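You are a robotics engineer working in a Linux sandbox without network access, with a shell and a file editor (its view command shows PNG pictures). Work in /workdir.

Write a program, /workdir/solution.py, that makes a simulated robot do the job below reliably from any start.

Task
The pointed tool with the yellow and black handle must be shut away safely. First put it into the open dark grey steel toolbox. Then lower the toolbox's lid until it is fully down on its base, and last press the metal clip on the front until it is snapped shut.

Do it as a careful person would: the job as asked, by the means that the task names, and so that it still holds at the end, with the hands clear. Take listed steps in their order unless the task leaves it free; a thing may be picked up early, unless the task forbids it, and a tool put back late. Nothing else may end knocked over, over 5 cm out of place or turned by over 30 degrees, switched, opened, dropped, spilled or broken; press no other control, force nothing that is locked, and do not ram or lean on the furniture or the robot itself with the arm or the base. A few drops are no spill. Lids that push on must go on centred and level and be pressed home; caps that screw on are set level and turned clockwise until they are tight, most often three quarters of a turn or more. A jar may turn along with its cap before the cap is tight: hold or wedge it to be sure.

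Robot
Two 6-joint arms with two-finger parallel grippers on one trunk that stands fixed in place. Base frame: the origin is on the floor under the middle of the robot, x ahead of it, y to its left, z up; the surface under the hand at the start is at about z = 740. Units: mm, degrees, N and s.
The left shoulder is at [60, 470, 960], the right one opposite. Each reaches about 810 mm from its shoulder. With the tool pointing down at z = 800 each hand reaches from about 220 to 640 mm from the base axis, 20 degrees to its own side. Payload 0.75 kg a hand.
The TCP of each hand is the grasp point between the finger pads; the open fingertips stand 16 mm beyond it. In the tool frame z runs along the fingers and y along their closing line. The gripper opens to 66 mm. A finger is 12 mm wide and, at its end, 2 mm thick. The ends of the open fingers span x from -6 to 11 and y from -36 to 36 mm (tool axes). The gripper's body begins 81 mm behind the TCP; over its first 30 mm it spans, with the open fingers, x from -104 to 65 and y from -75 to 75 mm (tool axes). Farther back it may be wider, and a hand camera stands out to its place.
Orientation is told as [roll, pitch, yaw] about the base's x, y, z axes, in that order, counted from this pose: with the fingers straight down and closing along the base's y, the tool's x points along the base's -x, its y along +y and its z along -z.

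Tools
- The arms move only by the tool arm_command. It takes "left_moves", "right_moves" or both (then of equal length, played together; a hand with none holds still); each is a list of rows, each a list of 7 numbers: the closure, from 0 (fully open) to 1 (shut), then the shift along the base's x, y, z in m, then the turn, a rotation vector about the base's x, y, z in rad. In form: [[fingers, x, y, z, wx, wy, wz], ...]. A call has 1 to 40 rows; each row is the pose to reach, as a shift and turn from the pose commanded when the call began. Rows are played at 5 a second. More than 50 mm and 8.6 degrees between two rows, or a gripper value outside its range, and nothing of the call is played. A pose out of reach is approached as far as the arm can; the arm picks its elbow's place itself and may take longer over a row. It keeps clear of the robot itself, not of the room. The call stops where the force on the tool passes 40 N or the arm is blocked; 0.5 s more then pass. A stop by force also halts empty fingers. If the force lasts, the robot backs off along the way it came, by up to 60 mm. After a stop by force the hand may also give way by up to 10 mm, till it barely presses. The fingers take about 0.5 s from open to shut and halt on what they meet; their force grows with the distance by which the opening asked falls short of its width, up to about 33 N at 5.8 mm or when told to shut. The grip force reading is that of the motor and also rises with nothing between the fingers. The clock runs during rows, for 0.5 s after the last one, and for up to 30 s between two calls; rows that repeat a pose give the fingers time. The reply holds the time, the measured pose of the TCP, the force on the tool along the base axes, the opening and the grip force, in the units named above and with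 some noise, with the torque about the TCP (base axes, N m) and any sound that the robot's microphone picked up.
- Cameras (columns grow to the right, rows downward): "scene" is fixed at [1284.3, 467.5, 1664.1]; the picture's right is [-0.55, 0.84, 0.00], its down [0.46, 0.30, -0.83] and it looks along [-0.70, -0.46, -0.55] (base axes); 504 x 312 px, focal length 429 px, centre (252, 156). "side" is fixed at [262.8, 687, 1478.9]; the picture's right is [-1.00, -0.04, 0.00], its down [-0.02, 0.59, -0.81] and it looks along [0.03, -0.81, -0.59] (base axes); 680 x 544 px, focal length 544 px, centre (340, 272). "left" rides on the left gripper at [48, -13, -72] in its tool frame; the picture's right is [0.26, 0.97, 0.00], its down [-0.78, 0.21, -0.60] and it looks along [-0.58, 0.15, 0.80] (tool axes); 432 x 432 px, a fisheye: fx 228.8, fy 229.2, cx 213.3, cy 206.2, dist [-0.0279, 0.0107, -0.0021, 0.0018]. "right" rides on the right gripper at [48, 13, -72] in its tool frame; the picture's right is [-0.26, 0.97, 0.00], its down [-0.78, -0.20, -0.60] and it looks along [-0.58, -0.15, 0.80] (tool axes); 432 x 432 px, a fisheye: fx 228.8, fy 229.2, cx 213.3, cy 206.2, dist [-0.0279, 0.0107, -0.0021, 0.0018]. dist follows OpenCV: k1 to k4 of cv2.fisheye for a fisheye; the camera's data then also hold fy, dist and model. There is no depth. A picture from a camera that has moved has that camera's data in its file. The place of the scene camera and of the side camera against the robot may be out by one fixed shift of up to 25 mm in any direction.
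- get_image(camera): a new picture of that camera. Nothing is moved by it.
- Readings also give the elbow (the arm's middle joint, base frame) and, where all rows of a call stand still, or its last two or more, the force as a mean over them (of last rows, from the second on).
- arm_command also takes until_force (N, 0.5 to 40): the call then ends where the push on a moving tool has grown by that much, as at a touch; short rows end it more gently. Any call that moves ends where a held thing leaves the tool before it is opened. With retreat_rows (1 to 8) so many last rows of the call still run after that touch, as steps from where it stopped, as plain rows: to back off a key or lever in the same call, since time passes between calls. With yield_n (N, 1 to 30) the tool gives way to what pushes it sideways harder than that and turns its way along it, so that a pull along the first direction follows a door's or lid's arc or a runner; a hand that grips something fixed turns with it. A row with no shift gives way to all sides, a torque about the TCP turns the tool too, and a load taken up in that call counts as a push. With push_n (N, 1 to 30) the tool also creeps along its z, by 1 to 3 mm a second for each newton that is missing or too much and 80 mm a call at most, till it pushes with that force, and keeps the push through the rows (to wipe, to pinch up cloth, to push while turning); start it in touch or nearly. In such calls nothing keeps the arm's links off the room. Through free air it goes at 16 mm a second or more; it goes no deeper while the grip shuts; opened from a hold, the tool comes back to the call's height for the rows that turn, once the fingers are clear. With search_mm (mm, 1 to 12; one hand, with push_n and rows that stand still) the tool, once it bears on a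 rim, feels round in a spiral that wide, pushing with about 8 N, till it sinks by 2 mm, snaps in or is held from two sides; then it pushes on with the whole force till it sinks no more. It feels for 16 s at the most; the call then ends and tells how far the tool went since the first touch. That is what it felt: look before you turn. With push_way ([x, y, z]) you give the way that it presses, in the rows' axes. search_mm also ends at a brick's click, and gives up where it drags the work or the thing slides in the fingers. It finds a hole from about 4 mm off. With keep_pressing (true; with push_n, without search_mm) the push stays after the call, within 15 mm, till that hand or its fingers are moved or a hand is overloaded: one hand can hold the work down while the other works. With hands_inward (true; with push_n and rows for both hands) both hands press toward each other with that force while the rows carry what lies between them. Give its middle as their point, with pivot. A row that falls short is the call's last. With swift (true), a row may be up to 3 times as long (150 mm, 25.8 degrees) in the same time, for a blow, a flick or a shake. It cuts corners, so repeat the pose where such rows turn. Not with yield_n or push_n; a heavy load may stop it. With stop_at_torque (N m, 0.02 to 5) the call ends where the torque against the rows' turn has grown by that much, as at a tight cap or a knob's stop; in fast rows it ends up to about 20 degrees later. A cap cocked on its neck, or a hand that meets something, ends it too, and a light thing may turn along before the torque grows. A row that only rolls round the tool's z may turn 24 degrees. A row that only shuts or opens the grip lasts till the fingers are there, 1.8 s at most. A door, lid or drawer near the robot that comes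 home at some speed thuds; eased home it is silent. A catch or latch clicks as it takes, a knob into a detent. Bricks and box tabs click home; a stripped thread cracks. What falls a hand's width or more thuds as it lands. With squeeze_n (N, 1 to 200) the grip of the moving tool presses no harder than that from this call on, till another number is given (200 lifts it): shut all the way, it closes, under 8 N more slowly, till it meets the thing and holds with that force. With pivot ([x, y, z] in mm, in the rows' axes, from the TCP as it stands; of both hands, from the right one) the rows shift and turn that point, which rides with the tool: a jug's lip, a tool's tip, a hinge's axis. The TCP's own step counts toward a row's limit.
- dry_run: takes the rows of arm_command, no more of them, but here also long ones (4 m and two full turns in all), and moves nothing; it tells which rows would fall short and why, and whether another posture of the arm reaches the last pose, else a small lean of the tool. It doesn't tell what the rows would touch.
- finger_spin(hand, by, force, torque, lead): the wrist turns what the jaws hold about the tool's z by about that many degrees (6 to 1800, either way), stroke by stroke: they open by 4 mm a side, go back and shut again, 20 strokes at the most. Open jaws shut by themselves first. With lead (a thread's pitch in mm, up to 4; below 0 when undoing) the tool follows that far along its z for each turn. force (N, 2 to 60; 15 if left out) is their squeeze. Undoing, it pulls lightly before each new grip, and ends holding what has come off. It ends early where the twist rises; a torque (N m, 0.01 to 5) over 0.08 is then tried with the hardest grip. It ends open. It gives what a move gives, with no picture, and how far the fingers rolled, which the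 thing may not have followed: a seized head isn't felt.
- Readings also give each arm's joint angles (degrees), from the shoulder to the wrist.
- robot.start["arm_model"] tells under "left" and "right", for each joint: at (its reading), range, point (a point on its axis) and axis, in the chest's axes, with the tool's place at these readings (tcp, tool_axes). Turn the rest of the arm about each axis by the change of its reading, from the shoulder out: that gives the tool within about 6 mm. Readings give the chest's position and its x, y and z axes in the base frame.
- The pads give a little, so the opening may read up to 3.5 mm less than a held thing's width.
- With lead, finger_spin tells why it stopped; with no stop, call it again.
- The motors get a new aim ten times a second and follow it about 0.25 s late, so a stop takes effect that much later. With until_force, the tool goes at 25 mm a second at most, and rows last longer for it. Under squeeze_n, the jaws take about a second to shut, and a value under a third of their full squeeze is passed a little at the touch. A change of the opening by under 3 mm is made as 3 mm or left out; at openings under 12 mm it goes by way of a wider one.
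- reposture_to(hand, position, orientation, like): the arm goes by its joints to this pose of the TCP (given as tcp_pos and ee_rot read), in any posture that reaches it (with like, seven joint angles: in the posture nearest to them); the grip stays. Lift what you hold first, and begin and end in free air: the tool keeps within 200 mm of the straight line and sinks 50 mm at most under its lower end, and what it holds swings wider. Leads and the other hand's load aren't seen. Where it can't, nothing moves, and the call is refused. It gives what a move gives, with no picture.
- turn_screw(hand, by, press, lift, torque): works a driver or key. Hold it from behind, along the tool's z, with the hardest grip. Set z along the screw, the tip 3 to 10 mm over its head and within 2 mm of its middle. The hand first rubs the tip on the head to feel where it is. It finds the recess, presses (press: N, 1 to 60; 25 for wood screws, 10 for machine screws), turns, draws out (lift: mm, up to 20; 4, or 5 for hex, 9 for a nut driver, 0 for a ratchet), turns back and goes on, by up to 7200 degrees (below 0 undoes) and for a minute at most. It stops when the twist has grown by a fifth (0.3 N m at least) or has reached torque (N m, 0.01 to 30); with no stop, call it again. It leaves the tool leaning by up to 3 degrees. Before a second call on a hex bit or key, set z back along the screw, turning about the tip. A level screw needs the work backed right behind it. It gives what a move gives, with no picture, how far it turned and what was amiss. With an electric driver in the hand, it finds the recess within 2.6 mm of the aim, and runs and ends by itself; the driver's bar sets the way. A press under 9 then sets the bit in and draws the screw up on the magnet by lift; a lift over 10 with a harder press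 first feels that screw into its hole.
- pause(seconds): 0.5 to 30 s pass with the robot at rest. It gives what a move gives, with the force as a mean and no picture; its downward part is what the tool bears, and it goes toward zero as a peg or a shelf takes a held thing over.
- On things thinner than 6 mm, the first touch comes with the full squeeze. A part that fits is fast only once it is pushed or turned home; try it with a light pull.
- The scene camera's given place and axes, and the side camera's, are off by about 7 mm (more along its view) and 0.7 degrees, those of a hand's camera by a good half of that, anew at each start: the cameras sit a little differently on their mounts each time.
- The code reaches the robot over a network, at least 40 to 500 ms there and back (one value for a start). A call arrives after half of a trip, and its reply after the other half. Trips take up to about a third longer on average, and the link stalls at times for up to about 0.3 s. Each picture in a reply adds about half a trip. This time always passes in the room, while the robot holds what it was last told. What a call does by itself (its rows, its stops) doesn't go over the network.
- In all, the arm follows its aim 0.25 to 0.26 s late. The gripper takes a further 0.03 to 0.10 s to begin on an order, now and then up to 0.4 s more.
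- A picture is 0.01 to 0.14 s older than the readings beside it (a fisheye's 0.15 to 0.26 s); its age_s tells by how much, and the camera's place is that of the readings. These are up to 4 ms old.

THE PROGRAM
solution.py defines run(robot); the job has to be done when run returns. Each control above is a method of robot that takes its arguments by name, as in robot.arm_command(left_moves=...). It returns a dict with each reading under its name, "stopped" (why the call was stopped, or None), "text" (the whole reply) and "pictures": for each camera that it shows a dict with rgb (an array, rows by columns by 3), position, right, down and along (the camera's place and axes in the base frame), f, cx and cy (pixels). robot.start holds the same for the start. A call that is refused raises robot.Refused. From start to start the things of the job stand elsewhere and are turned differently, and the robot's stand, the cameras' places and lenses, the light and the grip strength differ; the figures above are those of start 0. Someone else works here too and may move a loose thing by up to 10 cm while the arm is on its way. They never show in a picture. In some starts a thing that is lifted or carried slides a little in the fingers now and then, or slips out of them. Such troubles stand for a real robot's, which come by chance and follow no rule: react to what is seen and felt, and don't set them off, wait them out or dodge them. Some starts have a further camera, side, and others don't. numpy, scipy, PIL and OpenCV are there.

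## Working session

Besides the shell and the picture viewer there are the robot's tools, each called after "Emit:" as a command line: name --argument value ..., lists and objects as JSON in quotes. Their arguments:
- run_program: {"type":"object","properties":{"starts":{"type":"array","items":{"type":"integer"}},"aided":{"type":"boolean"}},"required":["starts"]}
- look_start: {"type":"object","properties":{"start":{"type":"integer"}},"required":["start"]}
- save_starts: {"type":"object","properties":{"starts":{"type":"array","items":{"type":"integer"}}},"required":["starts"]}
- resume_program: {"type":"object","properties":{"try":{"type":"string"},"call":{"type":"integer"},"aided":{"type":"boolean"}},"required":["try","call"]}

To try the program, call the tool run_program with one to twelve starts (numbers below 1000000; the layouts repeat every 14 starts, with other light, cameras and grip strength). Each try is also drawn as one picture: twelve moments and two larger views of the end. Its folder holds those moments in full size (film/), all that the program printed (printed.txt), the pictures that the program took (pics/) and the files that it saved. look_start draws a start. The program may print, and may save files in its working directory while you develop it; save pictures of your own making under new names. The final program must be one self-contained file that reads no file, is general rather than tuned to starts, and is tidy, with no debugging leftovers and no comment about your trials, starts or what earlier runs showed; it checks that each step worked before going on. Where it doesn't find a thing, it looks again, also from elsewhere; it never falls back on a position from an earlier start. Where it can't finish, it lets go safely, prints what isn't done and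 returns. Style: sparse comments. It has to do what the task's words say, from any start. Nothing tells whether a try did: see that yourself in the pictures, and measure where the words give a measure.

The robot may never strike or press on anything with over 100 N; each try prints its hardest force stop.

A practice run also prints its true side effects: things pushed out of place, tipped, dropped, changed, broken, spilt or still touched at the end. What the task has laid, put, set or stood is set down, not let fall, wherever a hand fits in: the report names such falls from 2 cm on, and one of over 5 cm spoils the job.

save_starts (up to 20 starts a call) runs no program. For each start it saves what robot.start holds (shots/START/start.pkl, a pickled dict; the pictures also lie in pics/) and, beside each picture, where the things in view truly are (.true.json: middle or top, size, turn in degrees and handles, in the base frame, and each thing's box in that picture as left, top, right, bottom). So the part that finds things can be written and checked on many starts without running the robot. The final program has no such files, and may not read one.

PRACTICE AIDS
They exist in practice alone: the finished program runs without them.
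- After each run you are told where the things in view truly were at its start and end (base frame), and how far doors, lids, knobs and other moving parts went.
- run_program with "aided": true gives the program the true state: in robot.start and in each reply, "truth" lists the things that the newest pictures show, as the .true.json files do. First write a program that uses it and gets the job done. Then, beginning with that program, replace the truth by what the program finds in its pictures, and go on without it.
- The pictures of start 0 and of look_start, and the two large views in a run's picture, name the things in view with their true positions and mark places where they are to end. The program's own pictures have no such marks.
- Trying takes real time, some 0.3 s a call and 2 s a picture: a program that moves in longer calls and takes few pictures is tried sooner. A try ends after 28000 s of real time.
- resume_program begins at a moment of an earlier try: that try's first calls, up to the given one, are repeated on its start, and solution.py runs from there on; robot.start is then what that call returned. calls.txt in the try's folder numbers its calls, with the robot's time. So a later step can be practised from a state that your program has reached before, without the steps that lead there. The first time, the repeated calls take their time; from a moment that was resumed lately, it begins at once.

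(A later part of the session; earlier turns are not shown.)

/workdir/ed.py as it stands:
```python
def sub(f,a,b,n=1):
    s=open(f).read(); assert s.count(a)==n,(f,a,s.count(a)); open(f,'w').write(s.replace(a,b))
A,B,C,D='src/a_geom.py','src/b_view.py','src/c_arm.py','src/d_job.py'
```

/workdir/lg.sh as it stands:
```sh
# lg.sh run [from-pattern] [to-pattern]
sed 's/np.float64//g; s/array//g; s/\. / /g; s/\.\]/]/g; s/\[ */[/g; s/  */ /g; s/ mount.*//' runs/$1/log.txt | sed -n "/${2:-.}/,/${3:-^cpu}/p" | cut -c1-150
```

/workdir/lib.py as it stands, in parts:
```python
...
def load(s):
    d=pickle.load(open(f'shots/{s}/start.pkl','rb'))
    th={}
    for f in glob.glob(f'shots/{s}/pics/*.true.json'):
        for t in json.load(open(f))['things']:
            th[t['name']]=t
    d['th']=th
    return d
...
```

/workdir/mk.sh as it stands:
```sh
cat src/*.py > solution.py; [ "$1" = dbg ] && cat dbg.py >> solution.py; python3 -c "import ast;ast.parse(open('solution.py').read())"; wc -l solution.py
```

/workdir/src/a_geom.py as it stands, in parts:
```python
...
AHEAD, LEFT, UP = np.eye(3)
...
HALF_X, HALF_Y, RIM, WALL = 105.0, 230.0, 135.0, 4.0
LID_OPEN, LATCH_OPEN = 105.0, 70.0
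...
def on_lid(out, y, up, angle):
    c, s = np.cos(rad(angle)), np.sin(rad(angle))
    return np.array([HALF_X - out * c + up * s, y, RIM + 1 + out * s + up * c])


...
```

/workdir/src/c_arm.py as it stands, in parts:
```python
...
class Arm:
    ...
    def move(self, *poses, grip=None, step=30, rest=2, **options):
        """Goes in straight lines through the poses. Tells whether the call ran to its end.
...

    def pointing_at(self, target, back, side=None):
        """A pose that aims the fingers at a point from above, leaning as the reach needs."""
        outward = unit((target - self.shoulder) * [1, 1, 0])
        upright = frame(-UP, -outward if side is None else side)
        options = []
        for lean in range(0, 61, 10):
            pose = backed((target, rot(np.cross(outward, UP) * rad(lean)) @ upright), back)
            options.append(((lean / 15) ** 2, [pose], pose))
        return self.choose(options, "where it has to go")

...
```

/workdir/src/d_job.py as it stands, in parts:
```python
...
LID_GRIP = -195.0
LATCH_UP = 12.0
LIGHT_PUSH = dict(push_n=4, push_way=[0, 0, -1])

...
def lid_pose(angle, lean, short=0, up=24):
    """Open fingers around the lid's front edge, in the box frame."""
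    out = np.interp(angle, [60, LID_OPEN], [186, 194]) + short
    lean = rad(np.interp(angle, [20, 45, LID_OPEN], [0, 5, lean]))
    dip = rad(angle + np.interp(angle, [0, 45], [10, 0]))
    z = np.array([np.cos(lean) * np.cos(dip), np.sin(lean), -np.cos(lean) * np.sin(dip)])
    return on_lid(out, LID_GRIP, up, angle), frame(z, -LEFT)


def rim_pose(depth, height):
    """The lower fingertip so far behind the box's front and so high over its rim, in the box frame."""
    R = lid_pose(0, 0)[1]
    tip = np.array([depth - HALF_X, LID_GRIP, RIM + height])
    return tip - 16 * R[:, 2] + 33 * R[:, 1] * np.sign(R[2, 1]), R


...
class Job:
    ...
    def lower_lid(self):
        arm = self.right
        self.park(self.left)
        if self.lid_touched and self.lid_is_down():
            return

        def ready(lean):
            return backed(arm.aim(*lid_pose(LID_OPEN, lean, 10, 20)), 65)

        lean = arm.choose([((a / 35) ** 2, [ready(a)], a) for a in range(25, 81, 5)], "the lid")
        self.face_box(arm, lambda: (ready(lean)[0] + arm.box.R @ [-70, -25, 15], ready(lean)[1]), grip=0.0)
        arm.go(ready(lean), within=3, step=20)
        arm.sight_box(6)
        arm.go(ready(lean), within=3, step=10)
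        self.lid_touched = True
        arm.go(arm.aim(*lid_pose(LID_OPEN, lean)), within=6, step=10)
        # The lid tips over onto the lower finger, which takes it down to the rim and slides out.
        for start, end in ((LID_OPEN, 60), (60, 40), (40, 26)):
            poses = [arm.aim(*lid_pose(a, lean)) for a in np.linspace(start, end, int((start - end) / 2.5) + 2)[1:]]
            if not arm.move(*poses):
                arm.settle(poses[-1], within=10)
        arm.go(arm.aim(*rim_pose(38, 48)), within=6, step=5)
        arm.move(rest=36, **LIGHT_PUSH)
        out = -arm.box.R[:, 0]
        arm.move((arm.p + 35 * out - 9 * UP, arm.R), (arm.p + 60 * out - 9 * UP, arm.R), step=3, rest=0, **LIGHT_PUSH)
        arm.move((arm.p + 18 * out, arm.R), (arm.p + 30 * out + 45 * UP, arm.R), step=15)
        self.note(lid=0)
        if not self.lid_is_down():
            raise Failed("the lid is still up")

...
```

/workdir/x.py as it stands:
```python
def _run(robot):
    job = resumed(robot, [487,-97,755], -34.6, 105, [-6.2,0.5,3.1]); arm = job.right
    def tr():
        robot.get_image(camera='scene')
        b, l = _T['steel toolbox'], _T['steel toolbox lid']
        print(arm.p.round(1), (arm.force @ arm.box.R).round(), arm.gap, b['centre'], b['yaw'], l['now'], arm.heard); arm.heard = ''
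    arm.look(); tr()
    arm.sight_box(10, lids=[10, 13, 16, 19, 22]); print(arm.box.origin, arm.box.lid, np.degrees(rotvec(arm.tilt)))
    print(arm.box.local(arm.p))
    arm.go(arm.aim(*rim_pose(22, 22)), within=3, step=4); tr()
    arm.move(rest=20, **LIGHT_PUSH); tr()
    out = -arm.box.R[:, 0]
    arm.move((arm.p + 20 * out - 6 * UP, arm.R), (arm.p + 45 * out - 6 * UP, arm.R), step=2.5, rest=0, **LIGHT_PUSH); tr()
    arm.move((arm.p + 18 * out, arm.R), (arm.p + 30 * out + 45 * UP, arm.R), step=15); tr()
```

Emit:
resume_program --try "017_start33" --call 80 --aided true

```text
start 33: the program ran to its end; ended at 189 s after 13 calls; force stops 0; side effects: none; picture: runs/019_start33/film.png
truly, at the start (base frame, mm): punch-down tool middle [460.0, 194.0, 752.0], turned -7.0 degrees; steel toolbox middle [483.0, -90.0, 807.0], turned -125.0 degrees; steel toolbox lid middle [613.0, -181.0, 970.0], turned to 105.0 degrees (shut 0.0, open 105.0); toolbox latch middle [319.0, -55.0, 809.0], turned to 70.0 degrees (shut 0.0, open 70.0); wire nut middle [373.0, -184.0, 755.0], turned -124.0 degrees; wire nut middle [354.0, -212.0, 755.0], turned -119.0 degrees; pull grip box middle [426.0, -142.0, 764.0], turned -127.0 degrees; screwdriver middle [390.0, -94.0, 756.0], turned -126.0 degrees
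truly, at the end (base frame, mm): punch-down tool middle [464.0, -177.0, 756.0], turned 58.0 degrees; steel toolbox middle [482.0, -90.0, 807.0], turned -125.0 degrees; steel toolbox lid middle [482.0, -90.0, 904.0], turned to -0.0 degrees (shut 0.0, open 105.0); toolbox latch middle [319.0, -55.0, 809.0], turned to 70.0 degrees (shut 0.0, open 70.0); pull grip box middle [426.0, -142.0, 764.0], turned -127.0 degrees; wall plate middle [506.0, -82.0, 747.0], turned -123.0 degrees; outlet box middle [542.0, -6.0, 778.0], turned -125.0 degrees; white test lead middle [551.0, 374.0, 743.0]; white lead second plug middle [532.0, 523.0, 746.0], turned 0.0 degrees; white lead first plug middle [572.0, 498.0, 746.0], turned 0.0 degrees; cable tie roll middle [573.0, 60.0, 753.0], turned -126.0 degrees
truly, parts that move: steel toolbox lid turns from 0 (shut) to 105 (open) degrees: 105 at the start, -0 to 105 on the way, -0 at the end; toolbox latch turns from 0 (shut) to 70 (open) degrees: 70 at the start, 70 to 70 on the way, 70 at the end; insert press power switch turns from -24 (shut) to 24 (open) degrees: -24 at the start, -24 to -24 on the way, -24 at the end; insert press handle slides from 0 (shut) to 62 (open) mm: -0 at the start, -0 to -0 on the way, -0 at the end; cell tester test button slides from 0 (shut) to 3 (open) mm: -0 at the start, -0 to -0 on the way, -0 at the end
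[ 314.1 -218.5  970.6] [ 4. -6. -1.] 65.9 [483.0, -90.0, 807.0] -125.0 22.6 
[ 484.8 -115.7  731.2] 22 [0.8 0.1 6.5]
[ -82.2 -181.4  239.4]
[ 298.6 -222.1  925.1] [ 4. -6.  1.] 65.9 [483.0, -90.0, 807.0] -125.0 7.7 
[ 297.3 -222.2  911. ] [ 3. -8. 10.] 65.1 [483.0, -90.0, 807.0] -125.0 3.4 
[ 263.  -197.9  896.4] [  7. -10.   4.] 65.9 [482.0, -90.0, 807.0] -125.0 -0.0 
[ 236.9 -181.5  929.9] [ 1. -1. -8.] 65.9 [482.0, -90.0, 807.0] -125.0 -0.0
```

```bash
cd /workdir && for s in 30 31 34 35; do echo "--- $s"; sed 's/np.float64//g; s/array//g; s/\. / /g; s/\.\]/]/g; s/\[ */[/g; s/  */ /g; s/ mount.*//; s/ oF.*//' runs/017_start$s/log.txt | sed -n '/== stow_tool/,/== lower_lid/p' | grep -A14 "BOX" | sed -n '4,16p' | cut -c1-150; done
```

```text
--- 30
 BOX 58 right [450 -118 739] yaw -39.9 tilt [1.3 -0.3 -2 ] [(105, 0.45)]
 59 r t146 p[456 -414 1118] err[3 2 -4] gap66 F[-4 -2 -5]
 60 r t147 p[455 -415 1119] err[2 1 -3] gap66 F[1 3 -2]
 61 r t149 p[455 -415 1119] err[2 1 -3] gap66 F[11 6 4]
 62 r t150 p[453 -414 1124] err[0 -0 2] gap66 F[14 9 7]
 63 r t153 p[458 -381 1065] err[-3 -2 9] gap66 F[7 4 7]
 64 r t154 p[460 -381 1060] err[-2 -1 4] gap66 F[-2 -2 2]
 65 r t160 p[352 -286 1051] err[-1 3 2] gap66 F[1 1 4]
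 66 r t162 p[307 -253 1010] err[-1 -1 -3] gap66 F[1 1 2]
 67 r t165 p[286 -235 977] err[1 -1 -1] gap66 F[4 -1 -1]
 68 r t168 p[267 -222 955] err[3 -3 -2] gap66 F[10 -11 -0]
 69 r t176 p[265 -219 924] err[0 0 0] gap64 F[-2 -7 11]
 70 r t181 p[227 -187 914] err[10 1 -1] gap65 F[18 -12 8]
--- 31
 BOX 63 right [458 -103 732] yaw -36.9 tilt [6.5 -1.1 -1 ] [(105, 0.44)]
 64 r t130 p[476 -398 1108] err[3 1 -7] gap66 F[-3 -1 -4]
 65 r t131 p[475 -398 1110] err[2 1 -6] gap66 F[-0 -1 -9]
 66 r t132 p[473 -398 1117] err[-0 -0 1] gap66 F[3 1 -4]
 67 r t135 p[480 -367 1061] err[-2 -3 12] gap66 F[7 4 6]
 68 r t136 p[483 -366 1053] err[-1 -0 4] gap66 F[-1 -2 4]
 69 r t141 p[369 -276 1040] err[-1 3 -1] gap66 F[0 3 3]
 70 r t144 p[326 -246 1009] err[2 1 3] gap66 F[4 5 4]
 71 r t146 p[306 -228 979] err[5 4 8] gap66 F[8 9 10]
 72 r t149 p[270 -219 936] err[-4 -10 -14] gap66 F[8 -9 -0]
 73 r t150 p[274 -215 942] err[-4 -5 -8] gap66 F[1 -12 -8]
 74 r t151 p[280 -212 946] err[-1 1 -4] gap66 F[-2 -6 -11]
 75 r t159 p[282 -210 935] err[0 0 0] gap65 F[0 -11 8]
--- 34
 BOX 84 right [483 -39 735] yaw -35.4 tilt [3.8 1.8 -2.3] [(105, 0.42)]
 85 r t167 p[506 -341 1106] err[5 1 -7] gap66 F[12 8 5]
 86 r t168 p[503 -340 1110] err[2 0 -3] gap66 F[17 11 7]
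 87 r t170 p[501 -339 1111] err[-0 0 -2] gap66 F[11 6 0]
 88 r t172 p[510 -300 1068] err[-5 -3 17] gap66 F[3 2 8]
 89 r t174 p[514 -300 1049] err[-2 -0 -3] gap66 F[-8 -7 -3]
 90 r t178 p[398 -215 1046] err[0 3 2] gap66 F[0 -1 3]
 91 r t181 p[351 -185 1008] err[-1 -1 -1] gap66 F[1 1 2]
 92 r t184 p[328 -170 972] err[2 -1 -2] gap66 F[3 -6 -0]
 93 r t186 p[308 -156 949] err[3 -2 -4] gap66 F[9 -13 -1]
 94 r t194 p[305 -154 929] err[0 0 0] gap65 F[2 -12 10]
 95 r t199 p[265 -124 918] err[10 1 -2] gap66 F[16 -15 8]
 96 r t201 p[234 -103 945] err[-7 -1 -18] gap66 F[3 -2 -8]
--- 35
 59 r t136 p[546 -404 1093] err[6 1 -8] gap66 F[16 6 4]
 60 r t137 p[541 -401 1099] err[1 1 -2] gap66 F[19 7 6]
 61 r t140 p[560 -352 1068] err[-5 -2 15] gap66 F[4 1 7]
 62 r t141 p[564 -352 1050] err[-1 1 -4] gap66 F[-9 -6 -1]
 63 r t146 p[446 -269 1050] err[0 2 5] gap66 F[2 2 5]
 64 r t149 p[398 -239 1007] err[-2 -1 -3] gap66 F[0 4 3]
 65 r t152 p[376 -224 975] err[1 -1 -1] gap66 F[1 2 2]
 66 r t154 p[354 -210 952] err[1 -2 -2] gap66 F[3 -6 0]
 67 r t162 p[353 -208 924] err[0 0 0] gap65 F[-1 -8 10]
 68 r t167 p[311 -182 913] err[11 -2 -2] gap66 F[14 -14 7]
 69 r t170 p[282 -160 944] err[-6 1 -14] gap66 F[3 -3 -8]
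 70 r t174 p[427 -220 1022] err[-2 4 0] gap66 F[6 19 5]
 SEARCH 0.44 [518.1 -102.7 743.6] -36.1
```

```bash
cd /workdir && sh lg.sh 017_start31 "^ 68 r" "^ 78 r"; python3 - <<'E'
import pickle
st,rec=pickle.load(open('/workdir/runs/017_start31/rec.pkl','rb'))
print(st['arm_model']['right']['range'])
for n,k,kw,r in rec:
    if n in (70,71,72): print(n, r['text'][:700].replace('\n',' | '))
E
```

```text
 68 r t136 p[483 -366 1053] err[-1 -0 4] gap66 F[-1 -2 4] oF[3 2 1] st472 q[1 6 89 31 76 -55]
 69 r t141 p[369 -276 1040] err[-1 3 -1] gap66 F[0 3 3] oF[4 1 1] st399 q[48 -8 109 -33 70 -2]
 70 r t144 p[326 -246 1009] err[2 1 3] gap66 F[4 5 4] oF[4 1 1] st383 q[67 2 113 -51 83 23]
 71 r t146 p[306 -228 979] err[5 4 8] gap66 F[8 9 10] oF[3 1 0] st379 q[74 12 114 -58 90 35]
 72 r t149 p[270 -219 936] err[-4 -10 -14] gap66 F[8 -9 -0] oF[2 2 0] st380 q[81 27 114 -60 101 49]
 73 r t150 p[274 -215 942] err[-4 -5 -8] gap66 F[1 -12 -8] oF[4 2 1] st380 q[82 27 114 -63 102 48]
 74 r t151 p[280 -212 946] err[-1 1 -4] gap66 F[-2 -6 -11] oF[3 1 1] st381 q[81 27 113 -64 102 48]
 75 r t159 p[282 -210 935] err[0 0 0] gap65 F[0 -11 8] oF[3 1 0] st381 q[81 29 113 -65 101 51]
 76 r t164 p[242 -179 924] err[10 2 -1] gap66 F[15 -11 7] oF[2 1 0] st411 q[87 34 106 -60 106 52]
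 HEARD 77 heard: thud
 77 r t166 p[213 -157 956] err[-6 0 -14] gap66 F[2 -1 -8] oF[2 1 0] st431 q[91 33 101 -59 112 45]
 78 r t171 p[395 -202 1021] err[-1 4 -1] gap66 F[4 19 5] oF[2 0 0] st508 q[38 15 77 1 90 -13]
[[-175.0, 175.0], [-104.0, 70.0], [0.0, 0.0], [2.0, 178.0], [-175.0, 175.0], [-105.0, 126.0], [-175.0, 175.0]]
70 time_s: 143.8 | left_tcp_pos: [311.5, 400.3, 1064.1] | left_ee_rot: [-0.5, 1.1, -1.6] | left_contact_force: [3.5, -1.3, 1.1] | left_mean force: [3.73, -0.54, 0.11] | left_ft_torque: [-0.04, 0.06, -0.02] | left_finger_gap: 65.5 | left_grip_force: 0.0 | left_joint angles: [14.9, -17.9, 0.0, 107.9, 0.8, 91.0, 13.3] | left_elbow: [25.9, 478.9, 1264.1] | right_tcp_pos: [325.7, -246.2, 1008.9] | right_ee_rot: [-52.3, 3.0, 57.5] | right_contact_force: [6.1, 1.8, 3.8] | right_mean force: [5.59, 2.45, 3.77] | right_ft_torque: [0.1, -0.48, 0.34] | right_finger_gap: 66.1 | right_grip_force: 0.5 | right_joint angles: [66.6, 2.1, 0.0, 112.9, -51.4, 83.4, 22.7] | right_elbow: [88.0, -405.1, 1258.2] | right joints allow a turn about the tool's
71 time_s: 146.0 | left_tcp_pos: [311.5, 400.3, 1064.2] | left_ee_rot: [-0.5, 1.1, -1.6] | left_contact_force: [3.4, -0.9, 0.2] | left_mean force: [3.98, -0.95, 0.25] | left_ft_torque: [-0.04, 0.05, -0.04] | left_finger_gap: 65.5 | left_grip_force: 0.0 | left_joint angles: [14.9, -17.9, 0.0, 107.9, 0.8, 91.0, 13.3] | left_elbow: [25.2, 479.1, 1264.0] | right_tcp_pos: [306.5, -228.0, 979.4] | right_ee_rot: [-64.2, 4.6, 55.8] | right_contact_force: [11.7, 2.6, 9.8] | right_mean force: [11.19, 2.97, 9.57] | right_ft_torque: [-0.8, -1.53, 0.73] | right_finger_gap: 66.1 | right_grip_force: 0.5 | right_joint angles: [73.7, 11.9, 0.0, 113.9, -57.7, 89.9, 35.3] | right_elbow: [94.0, -355.1, 1240.9] | right joints allow a turn about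 the too
72 time_s: 148.7 | left_tcp_pos: [311.4, 400.3, 1064.3] | left_ee_rot: [-0.5, 1.0, -1.6] | left_contact_force: [3.2, 0.2, 0.3] | left_mean force: [3.41, -0.92, 0.12] | left_ft_torque: [0.0, 0.05, -0.03] | left_finger_gap: 65.5 | left_grip_force: 0.1 | left_joint angles: [14.9, -18.0, 0.0, 107.9, 0.8, 91.0, 13.3] | left_elbow: [25.2, 479.1, 1264.0] | right_tcp_pos: [270.2, -218.6, 935.7] | right_ee_rot: [-80.7, 7.3, 52.3] | right_contact_force: [0.9, -11.5, -0.3] | right_mean force: [0.95, -12.67, -0.15] | right_ft_torque: [0.26, 0.21, 0.32] | right_finger_gap: 65.9 | right_grip_force: 0.1 | right_joint angles: [81.4, 27.1, 0.0, 113.6, -60.2, 101.0, 48.7] | right_elbow: [88.0, -282.1, 1199.9] | right joints allow a turn about the to
```

View /workdir/runs/017_start31/film.png

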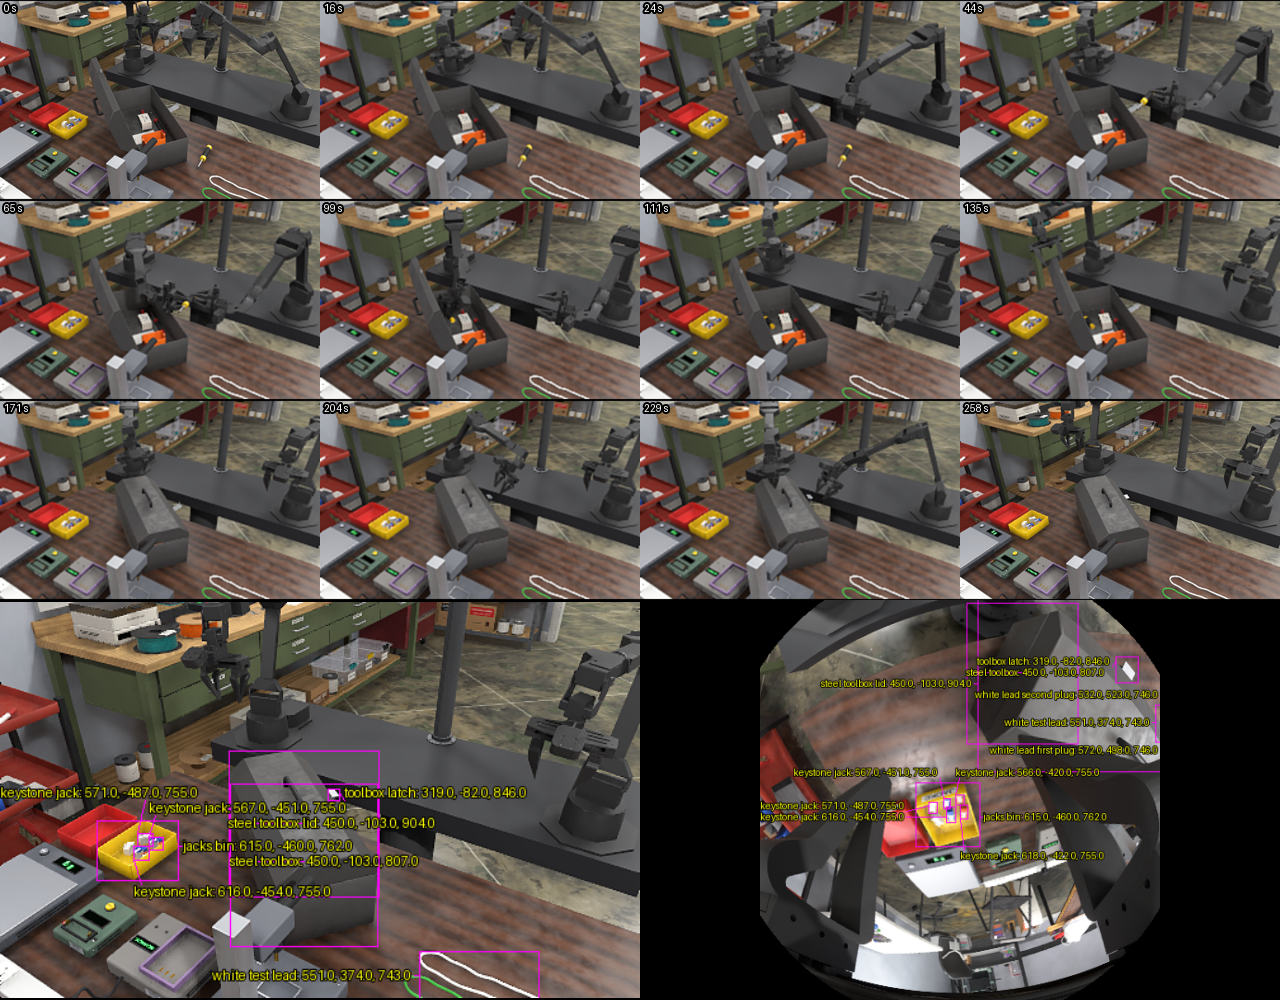

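```bash
cd /workdir && cat > e5.py <<'E'
from ed import *
sub(D,'''    out = np.interp(angle, [60, LID_OPEN], [186, 194]) + short
''','')
sub(D,'on_lid(out, LID_GRIP, up, angle)','on_lid(193 + short, LID_GRIP, up, angle)')
sub(D,'''tip = np.array([depth - HALF_X, LID_GRIP, RIM + height])''','''tip = np.array([depth - HALF_X, LID_GRIP + 17, RIM + height])''')
sub(D,'rim_pose(38, 48)','rim_pose(31, 46)')
sub(D,'push_n=4','push_n=3')
sub(D,'''        out = -arm.box.R[:, 0]
        arm.move((arm.p + 35 * out - 9 * UP, arm.R), (arm.p + 60 * out - 9 * UP, arm.R), step=3, rest=0, **LIGHT_PUSH)
        arm.move((arm.p + 18 * out, arm.R), (arm.p + 30 * out + 45 * UP, arm.R), step=15)
''','''        arm.move(*arm.shifted([-30, -13, -8], [-56, -18, -8]), step=2.5, rest=0, **LIGHT_PUSH)
        arm.move(*arm.shifted([-18, 0, 0], [-30, 0, 45]), step=15)
''')
sub(C,'''    def pointing_at(self''','''    def shifted(self, *shifts):
        """The present pose, shifted along the box's axes."""
        return [(self.p + self.box.R @ shift, self.R) for shift in shifts]

    def pointing_at(self''')
E
python3 e5.py; sh mk.sh dbg
```

```text
1387 solution.py
```

Emit:
run_program --starts '[36,37,38,39,40,41,42,43]'

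```text
start 36: the program ran to its end; ended at 274 s after 128 calls; force stops 1, the hardest at 40 N; side effects: none; picture: runs/020_start36/film.png
truly, at the start (base frame, mm): punch-down tool middle [412.0, 256.0, 752.0], turned 8.0 degrees; steel toolbox middle [483.0, -40.0, 807.0], turned -125.0 degrees; steel toolbox lid middle [613.0, -131.0, 970.0], turned to 105.0 degrees (shut 0.0, open 105.0); toolbox latch middle [319.0, -5.0, 809.0], turned to 70.0 degrees (shut 0.0, open 70.0); wire nut middle [354.0, -162.0, 755.0], turned -119.0 degrees; wire nut middle [373.0, -134.0, 755.0], turned -124.0 degrees; pull grip box middle [426.0, -92.0, 764.0], turned -127.0 degrees; screwdriver middle [390.0, -44.0, 756.0], turned -126.0 degrees
truly, at the end (base frame, mm): steel toolbox middle [487.0, -42.0, 807.0], turned -125.0 degrees; steel toolbox lid middle [487.0, -42.0, 904.0], turned to -0.0 degrees (shut 0.0, open 105.0); toolbox latch middle [355.0, -29.0, 846.0], turned to 0.0 degrees (shut 0.0, open 70.0); white test lead middle [551.0, 424.0, 743.0]; keystone jack middle [566.0, -370.0, 755.0], turned -98.0 degrees; keystone jack middle [567.0, -401.0, 755.0], turned -107.0 degrees; keystone jack middle [571.0, -437.0, 755.0], turned -114.0 degrees; white lead second plug middle [532.0, 573.0, 746.0], turned 0.0 degrees; white lead first plug middle [572.0, 548.0, 746.0], turned 0.0 degrees; keystone jack middle [616.0, -404.0, 755.0], turned -97.0 degrees; jacks bin middle [615.0, -410.0, 762.0], turned -90.0 degrees; keystone jack middle [618.0, -372.0, 755.0], turned -108.0 degrees; keystone jack middle [620.0, -441.0, 755.0], turned -65.0 degrees
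truly, parts that move: steel toolbox lid turns from 0 (shut) to 105 (open) degrees: 105 at the start, -0 to 105 on the way, -0 at the end; toolbox latch turns from 0 (shut) to 70 (open) degrees: 70 at the start, 0 to 70 on the way, 0 at the end; insert press power switch turns from -24 (shut) to 24 (open) degrees: -24 at the start, -24 to -24 on the way, -24 at the end; insert press handle slides from 0 (shut) to 62 (open) mm: -0 at the start, -0 to -0 on the way, -0 at the end; cell tester test button slides from 0 (shut) to 3 (open) mm: -0 at the start, -0 to -0 on the way, -0 at the end

start 37: the program ran to its end; ended at 324 s after 145 calls; force stops 0; side effects: none; picture: runs/020_start37/film.png
truly, at the start (base frame, mm): punch-down tool middle [413.0, 198.0, 752.0], turned 121.0 degrees; steel toolbox middle [483.0, -140.0, 807.0], turned -125.0 degrees; steel toolbox lid middle [613.0, -231.0, 970.0], turned to 105.0 degrees (shut 0.0, open 105.0); toolbox latch middle [319.0, -105.0, 809.0], turned to 70.0 degrees (shut 0.0, open 70.0); wire nut middle [354.0, -262.0, 755.0], turned -119.0 degrees; wire nut middle [373.0, -234.0, 755.0], turned -124.0 degrees; pull grip box middle [426.0, -192.0, 764.0], turned -127.0 degrees; white lead second plug middle [532.0, 473.0, 746.0], turned 0.0 degrees; white lead first plug middle [572.0, 448.0, 746.0], turned 0.0 degrees; screwdriver middle [390.0, -144.0, 756.0], turned -126.0 degrees; green lead second plug middle [602.0, 473.0, 746.0], turned 0.0 degrees; white test lead middle [551.0, 324.0, 743.0]; cable stub middle [590.0, 582.0, 746.0], turned -85.0 degrees
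truly, at the end (base frame, mm): steel toolbox middle [479.0, -142.0, 807.0], turned -125.0 degrees; steel toolbox lid middle [479.0, -142.0, 904.0], turned to -0.0 degrees (shut 0.0, open 105.0); toolbox latch middle [347.0, -130.0, 846.0], turned to 0.0 degrees (shut 0.0, open 70.0); white lead second plug middle [532.0, 473.0, 746.0], turned 0.0 degrees; keystone jack middle [566.0, -470.0, 755.0], turned -98.0 degrees; white test lead middle [551.0, 324.0, 743.0]; keystone jack middle [567.0, -501.0, 755.0], turned -107.0 degrees; white lead first plug middle [572.0, 448.0, 746.0], turned 0.0 degrees; keystone jack middle [571.0, -537.0, 755.0], turned -114.0 degrees
truly, parts that move: steel toolbox lid turns from 0 (shut) to 105 (open) degrees: 105 at the start, -0 to 105 on the way, -0 at the end; toolbox latch turns from 0 (shut) to 70 (open) degrees: 70 at the start, -0 to 70 on the way, 0 at the end; white lead first plug latch tab turns from 0 (shut) to 7 (open) degrees: -0 at the start, -0 to -0 on the way, -0 at the end; white lead second plug latch tab turns from 0 (shut) to 7 (open) degrees: -0 at the start, -0 to -0 on the way, -0 at the end; insert press power switch turns from -24 (shut) to 24 (open) degrees: -24 at the start, -24 to -24 on the way, -24 at the end; cable tester test button slides from 0 (shut) to 3 (open) mm: -0 at the start, -0 to -0 on the way, -0 at the end; insert press handle slides from 0 (shut) to 62 (open) mm: -0 at the start, -0 to -0 on the way, -0 at the end; cell tester test button slides from 0 (shut) to 3 (open) mm: -0 at the start, -0 to -0 on the way, -0 at the end

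start 38: the program ran to its end; ended at 279 s after 136 calls; force stops 0; side effects: none; picture: runs/020_start38/film.png
truly, at the start (base frame, mm): punch-down tool middle [471.0, 273.0, 752.0], turned 159.0 degrees; steel toolbox middle [533.0, -40.0, 807.0], turned -125.0 degrees; steel toolbox lid middle [663.0, -131.0, 970.0], turned to 105.0 degrees (shut 0.0, open 105.0); toolbox latch middle [369.0, -5.0, 809.0], turned to 70.0 degrees (shut 0.0, open 70.0); wire nut middle [404.0, -162.0, 755.0], turned -119.0 degrees; wire nut middle [423.0, -134.0, 755.0], turned -124.0 degrees; pull grip box middle [476.0, -92.0, 764.0], turned -127.0 degrees; screwdriver middle [440.0, -44.0, 756.0], turned -126.0 degrees
truly, at the end (base frame, mm): steel toolbox middle [533.0, -40.0, 807.0], turned -125.0 degrees; steel toolbox lid middle [533.0, -40.0, 904.0], turned to -0.0 degrees (shut 0.0, open 105.0); toolbox latch middle [401.0, -27.0, 846.0], turned to 0.0 degrees (shut 0.0, open 70.0); white test lead middle [601.0, 424.0, 743.0]; keystone jack middle [617.0, -401.0, 755.0], turned -107.0 degrees; keystone jack middle [616.0, -370.0, 755.0], turned -98.0 degrees; keystone jack middle [621.0, -438.0, 755.0], turned -114.0 degrees
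truly, parts that move: steel toolbox lid turns from 0 (shut) to 105 (open) degrees: 105 at the start, -0 to 105 on the way, -0 at the end; toolbox latch turns from 0 (shut) to 70 (open) degrees: 70 at the start, -0 to 70 on the way, 0 at the end; insert press power switch turns from -24 (shut) to 24 (open) degrees: -24 at the start, -24 to -24 on the way, -24 at the end; white lead first plug latch tab turns from 0 (shut) to 7 (open) degrees: -0 at the start, -0 to -0 on the way, -0 at the end; insert press handle slides from 0 (shut) to 62 (open) mm: -0 at the start, -0 to -0 on the way, -0 at the end; cell tester test button slides from 0 (shut) to 3 (open) mm: -0 at the start, -0 to -0 on the way, -0 at the end

start 39: the program ran to its end; ended at 253 s after 110 calls; force stops 3, the hardest at 45 N; side effects: toolbox was pushed out of place; picture: runs/020_start39/film.png
truly, at the start (base frame, mm): punch-down tool middle [469.0, 219.0, 752.0], turned 3.0 degrees; steel toolbox middle [533.0, -90.0, 807.0], turned -125.0 degrees; steel toolbox lid middle [663.0, -181.0, 970.0], turned to 105.0 degrees (shut 0.0, open 105.0); toolbox latch middle [369.0, -55.0, 809.0], turned to 70.0 degrees (shut 0.0, open 70.0); wire nut middle [404.0, -212.0, 755.0], turned -119.0 degrees; wire nut middle [423.0, -184.0, 755.0], turned -124.0 degrees; pull grip box middle [476.0, -142.0, 764.0], turned -127.0 degrees; screwdriver middle [440.0, -94.0, 756.0], turned -126.0 degrees
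truly, at the end (base frame, mm): punch-down tool middle [559.0, -135.0, 756.0], turned 47.0 degrees; steel toolbox middle [560.0, -41.0, 807.0], turned -121.0 degrees; steel toolbox lid middle [637.0, -87.0, 984.0], turned to 67.0 degrees (shut 0.0, open 105.0); toolbox latch middle [395.0, -18.0, 809.0], turned to 70.0 degrees (shut 0.0, open 70.0); white test lead middle [601.0, 374.0, 743.0]; keystone jack middle [617.0, -451.0, 755.0], turned -107.0 degrees; keystone jack middle [621.0, -487.0, 755.0], turned -114.0 degrees
truly, parts that move: steel toolbox lid turns from 0 (shut) to 105 (open) degrees: 105 at the start, 67 to 105 on the way, 67 at the end; toolbox latch turns from 0 (shut) to 70 (open) degrees: 70 at the start, 70 to 70 on the way, 70 at the end; insert press power switch turns from -24 (shut) to 24 (open) degrees: -24 at the start, -24 to -24 on the way, -24 at the end; insert press handle slides from 0 (shut) to 62 (open) mm: -0 at the start, -0 to -0 on the way, -0 at the end; cell tester test button slides from 0 (shut) to 3 (open) mm: -0 at the start, -0 to -0 on the way, -0 at the end
Not done: lower the lid, press the clip shut (the right arm is held up)

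start 40: the program ran to its end; ended at 265 s after 120 calls; force stops 0; side effects: none; picture: runs/020_start40/film.png
truly, at the start (base frame, mm): punch-down tool middle [447.0, 160.0, 752.0], turned -158.0 degrees; steel toolbox middle [533.0, -140.0, 807.0], turned -125.0 degrees; steel toolbox lid middle [663.0, -231.0, 970.0], turned to 105.0 degrees (shut 0.0, open 105.0); toolbox latch middle [369.0, -105.0, 809.0], turned to 70.0 degrees (shut 0.0, open 70.0); wire nut middle [404.0, -262.0, 755.0], turned -119.0 degrees; wire nut middle [423.0, -234.0, 755.0], turned -124.0 degrees; pull grip box middle [476.0, -192.0, 764.0], turned -127.0 degrees; screwdriver middle [440.0, -144.0, 756.0], turned -126.0 degrees
truly, at the end (base frame, mm): steel toolbox middle [532.0, -140.0, 807.0], turned -125.0 degrees; steel toolbox lid middle [532.0, -140.0, 904.0], turned to -0.0 degrees (shut 0.0, open 105.0); toolbox latch middle [400.0, -127.0, 846.0], turned to 0.0 degrees (shut 0.0, open 70.0); keystone jack middle [616.0, -470.0, 755.0], turned -98.0 degrees; white test lead middle [601.0, 324.0, 743.0]
truly, parts that move: steel toolbox lid turns from 0 (shut) to 105 (open) degrees: 105 at the start, -0 to 105 on the way, -0 at the end; toolbox latch turns from 0 (shut) to 70 (open) degrees: 70 at the start, -0 to 70 on the way, 0 at the end; insert press power switch turns from -24 (shut) to 24 (open) degrees: -24 at the start, -24 to -24 on the way, -24 at the end; insert press handle slides from 0 (shut) to 62 (open) mm: -0 at the start, -0 to -0 on the way, -0 at the end; white lead second plug latch tab turns from 0 (shut) to 7 (open) degrees: -0 at the start, -0 to -0 on the way, -0 at the end; cell tester test button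 slides from 0 (shut) to 3 (open) mm: -0 at the start, -0 to -0 on the way, -0 at the end

start 41: the program ran to its end; ended at 281 s after 115 calls; force stops 0; side effects: none; picture: runs/020_start41/film.png
truly, at the start (base frame, mm): punch-down tool middle [421.0, 246.0, 752.0], turned 106.0 degrees; steel toolbox middle [446.0, -102.0, 807.0], turned -108.0 degrees; steel toolbox lid middle [597.0, -152.0, 970.0], turned to 105.0 degrees (shut 0.0, open 105.0); toolbox latch middle [279.0, -116.0, 809.0], turned to 70.0 degrees (shut 0.0, open 70.0); wire nut middle [358.0, -256.0, 755.0], turned -102.0 degrees; wire nut middle [368.0, -224.0, 755.0], turned -107.0 degrees; pull grip box middle [407.0, -169.0, 764.0], turned -110.0 degrees; screwdriver middle [358.0, -133.0, 756.0], turned -109.0 degrees; outlet box middle [478.0, -5.0, 778.0], turned -108.0 degrees; cable tie roll middle [489.0, 67.0, 753.0], turned -109.0 degrees; wall plate middle [466.0, -87.0, 747.0], turned -106.0 degrees
truly, at the end (base frame, mm): punch-down tool middle [443.0, -207.0, 756.0], turned 65.0 degrees; steel toolbox middle [437.0, -104.0, 807.0], turned -110.0 degrees; steel toolbox lid middle [437.0, -104.0, 904.0], turned to -0.0 degrees (shut 0.0, open 105.0); toolbox latch middle [306.0, -126.0, 846.0], turned to 0.0 degrees (shut 0.0, open 70.0); wire nut middle [345.0, -255.0, 755.0], turned -104.0 degrees; wire nut middle [356.0, -223.0, 755.0], turned -109.0 degrees; pull grip box middle [396.0, -169.0, 764.0], turned -112.0 degrees; white test lead middle [551.0, 374.0, 743.0]; keystone jack middle [566.0, -420.0, 755.0], turned -98.0 degrees; white lead second plug middle [532.0, 523.0, 746.0], turned 0.0 degrees; keystone jack middle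 [567.0, -451.0, 755.0], turned -107.0 degrees; keystone jack middle [571.0, -487.0, 755.0], turned -114.0 degrees; white lead first plug middle [572.0, 498.0, 746.0], turned 0.0 degrees; screwdriver middle [349.0, -132.0, 756.0], turned -111.0 degrees; keystone jack middle [618.0, -422.0, 755.0], turned -108.0 degrees; keystone jack middle [616.0, -455.0, 755.0], turned -97.0 degrees
truly, parts that move: steel toolbox lid turns from 0 (shut) to 105 (open) degrees: 105 at the start, -0 to 105 on the way, -0 at the end; toolbox latch turns from 0 (shut) to 70 (open) degrees: 70 at the start, -0 to 70 on the way, 0 at the end; insert press power switch turns from -24 (shut) to 24 (open) degrees: -24 at the start, -24 to -24 on the way, -24 at the end; insert press handle slides from 0 (shut) to 62 (open) mm: -0 at the start, -0 to -0 on the way, -0 at the end; cell tester test button slides from 0 (shut) to 3 (open) mm: -0 at the start, -0 to -0 on the way, -0 at the end

start 42: the program ran to its end; ended at 316 s after 141 calls; force stops 1, the hardest at 40 N; side effects: none; picture: runs/020_start42/film.png
truly, at the start (base frame, mm): punch-down tool middle [398.0, 190.0, 752.0], turned 131.0 degrees; steel toolbox middle [483.0, -140.0, 807.0], turned -125.0 degrees; steel toolbox lid middle [613.0, -231.0, 970.0], turned to 105.0 degrees (shut 0.0, open 105.0); toolbox latch middle [319.0, -105.0, 809.0], turned to 70.0 degrees (shut 0.0, open 70.0); screwdriver middle [390.0, -144.0, 756.0], turned -126.0 degrees; wire nut middle [354.0, -262.0, 755.0], turned -119.0 degrees; wire nut middle [373.0, -234.0, 755.0], turned -124.0 degrees; pull grip box middle [426.0, -192.0, 764.0], turned -127.0 degrees
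truly, at the end (base frame, mm): steel toolbox middle [485.0, -143.0, 807.0], turned -125.0 degrees; steel toolbox lid middle [485.0, -143.0, 904.0], turned to -0.0 degrees (shut 0.0, open 105.0); toolbox latch middle [353.0, -130.0, 846.0], turned to 0.0 degrees (shut 0.0, open 70.0); keystone jack middle [566.0, -470.0, 755.0], turned -98.0 degrees; white test lead middle [551.0, 324.0, 743.0]; keystone jack middle [567.0, -501.0, 755.0], turned -107.0 degrees; keystone jack middle [571.0, -537.0, 755.0], turned -114.0 degrees; keystone jack middle [618.0, -472.0, 755.0], turned -108.0 degrees
truly, parts that move: steel toolbox lid turns from 0 (shut) to 105 (open) degrees: 105 at the start, -0 to 105 on the way, -0 at the end; toolbox latch turns from 0 (shut) to 70 (open) degrees: 70 at the start, 0 to 70 on the way, 0 at the end; cable tester test button slides from 0 (shut) to 3 (open) mm: -0 at the start, -0 to -0 on the way, -0 at the end; white lead first plug latch tab turns from 0 (shut) to 7 (open) degrees: -0 at the start, -0 to -0 on the way, -0 at the end; insert press handle slides from 0 (shut) to 62 (open) mm: -0 at the start, -0 to -0 on the way, -0 at the end; white lead second plug latch tab turns from 0 (shut) to 7 (open) degrees: -0 at the start, -0 to -0 on the way, -0 at the end; green lead second plug latch tab turns from 0 (shut) to 7 (open) degrees: -0 at the start, -0 to -0 on the way, -0 at the end; green lead first plug latch tab turns from 0 (shut) to 7 (open) degrees: -0 at the start, -0 to -0 on the way, -0 at the end

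start 43: the program ran to its end; ended at 266 s after 108 calls; force stops 1, the hardest at 46 N; side effects: none; picture: runs/020_start43/film.png
truly, at the start (base frame, mm): punch-down tool middle [409.0, 193.0, 752.0], turned 50.0 degrees; steel toolbox middle [483.0, -140.0, 807.0], turned -125.0 degrees; steel toolbox lid middle [613.0, -231.0, 970.0], turned to 105.0 degrees (shut 0.0, open 105.0); toolbox latch middle [319.0, -105.0, 809.0], turned to 70.0 degrees (shut 0.0, open 70.0); wire nut middle [373.0, -234.0, 755.0], turned -124.0 degrees; wire nut middle [354.0, -262.0, 755.0], turned -119.0 degrees; pull grip box middle [426.0, -192.0, 764.0], turned -127.0 degrees; screwdriver middle [390.0, -144.0, 756.0], turned -126.0 degrees; white lead second plug middle [532.0, 473.0, 746.0], turned 0.0 degrees; white lead first plug middle [572.0, 448.0, 746.0], turned 0.0 degrees; green lead second plug middle [602.0, 473.0, 746.0], turned 0.0 degrees; white test lead middle [551.0, 324.0, 743.0]; wall plate middle [506.0, -132.0, 747.0], turned -123.0 degrees; cable stub middle [590.0, 582.0, 746.0], turned -85.0 degrees
truly, at the end (base frame, mm): punch-down tool middle [468.0, -226.0, 756.0], turned 55.0 degrees; steel toolbox middle [483.0, -140.0, 807.0], turned -125.0 degrees; steel toolbox lid middle [578.0, -207.0, 984.0], turned to 81.4 degrees (shut 0.0, open 105.0); toolbox latch middle [319.0, -105.0, 809.0], turned to 70.0 degrees (shut 0.0, open 70.0); wire nut middle [354.0, -262.0, 755.0], turned -119.0 degrees; wire nut middle [373.0, -234.0, 755.0], turned -124.0 degrees; pull grip box middle [426.0, -192.0, 764.0], turned -127.0 degrees; keystone jack middle [566.0, -470.0, 755.0], turned -98.0 degrees; white test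 lead middle [551.0, 324.0, 743.0]; keystone jack middle [567.0, -501.0, 755.0], turned -107.0 degrees; keystone jack middle [571.0, -537.0, 755.0], turned -114.0 degrees; screwdriver middle [390.0, -144.0, 756.0], turned -126.0 degrees; keystone jack middle [618.0, -472.0, 755.0], turned -108.0 degrees; keystone jack middle [616.0, -504.0, 755.0], turned -97.0 degrees; jacks bin middle [615.0, -510.0, 762.0], turned -90.0 degrees; green test lead middle [621.0, 324.0, 743.0]
truly, parts that move: steel toolbox lid turns from 0 (shut) to 105 (open) degrees: 105 at the start, 68.9 to 105 on the way, 81.4 at the end; toolbox latch turns from 0 (shut) to 70 (open) degrees: 70 at the start, 70 to 70 on the way, 70 at the end; insert press power switch turns from -24 (shut) to 24 (open) degrees: -24 at the start, -24 to -24 on the way, -24 at the end; insert press handle slides from 0 (shut) to 62 (open) mm: -0 at the start, -0 to -0 on the way, -0 at the end; cell tester test button slides from 0 (shut) to 3 (open) mm: -0 at the start, -0 to -0 on the way, -0 at the end
Not done: lower the lid, press the clip shut (the toolbox does not show where it should)
```

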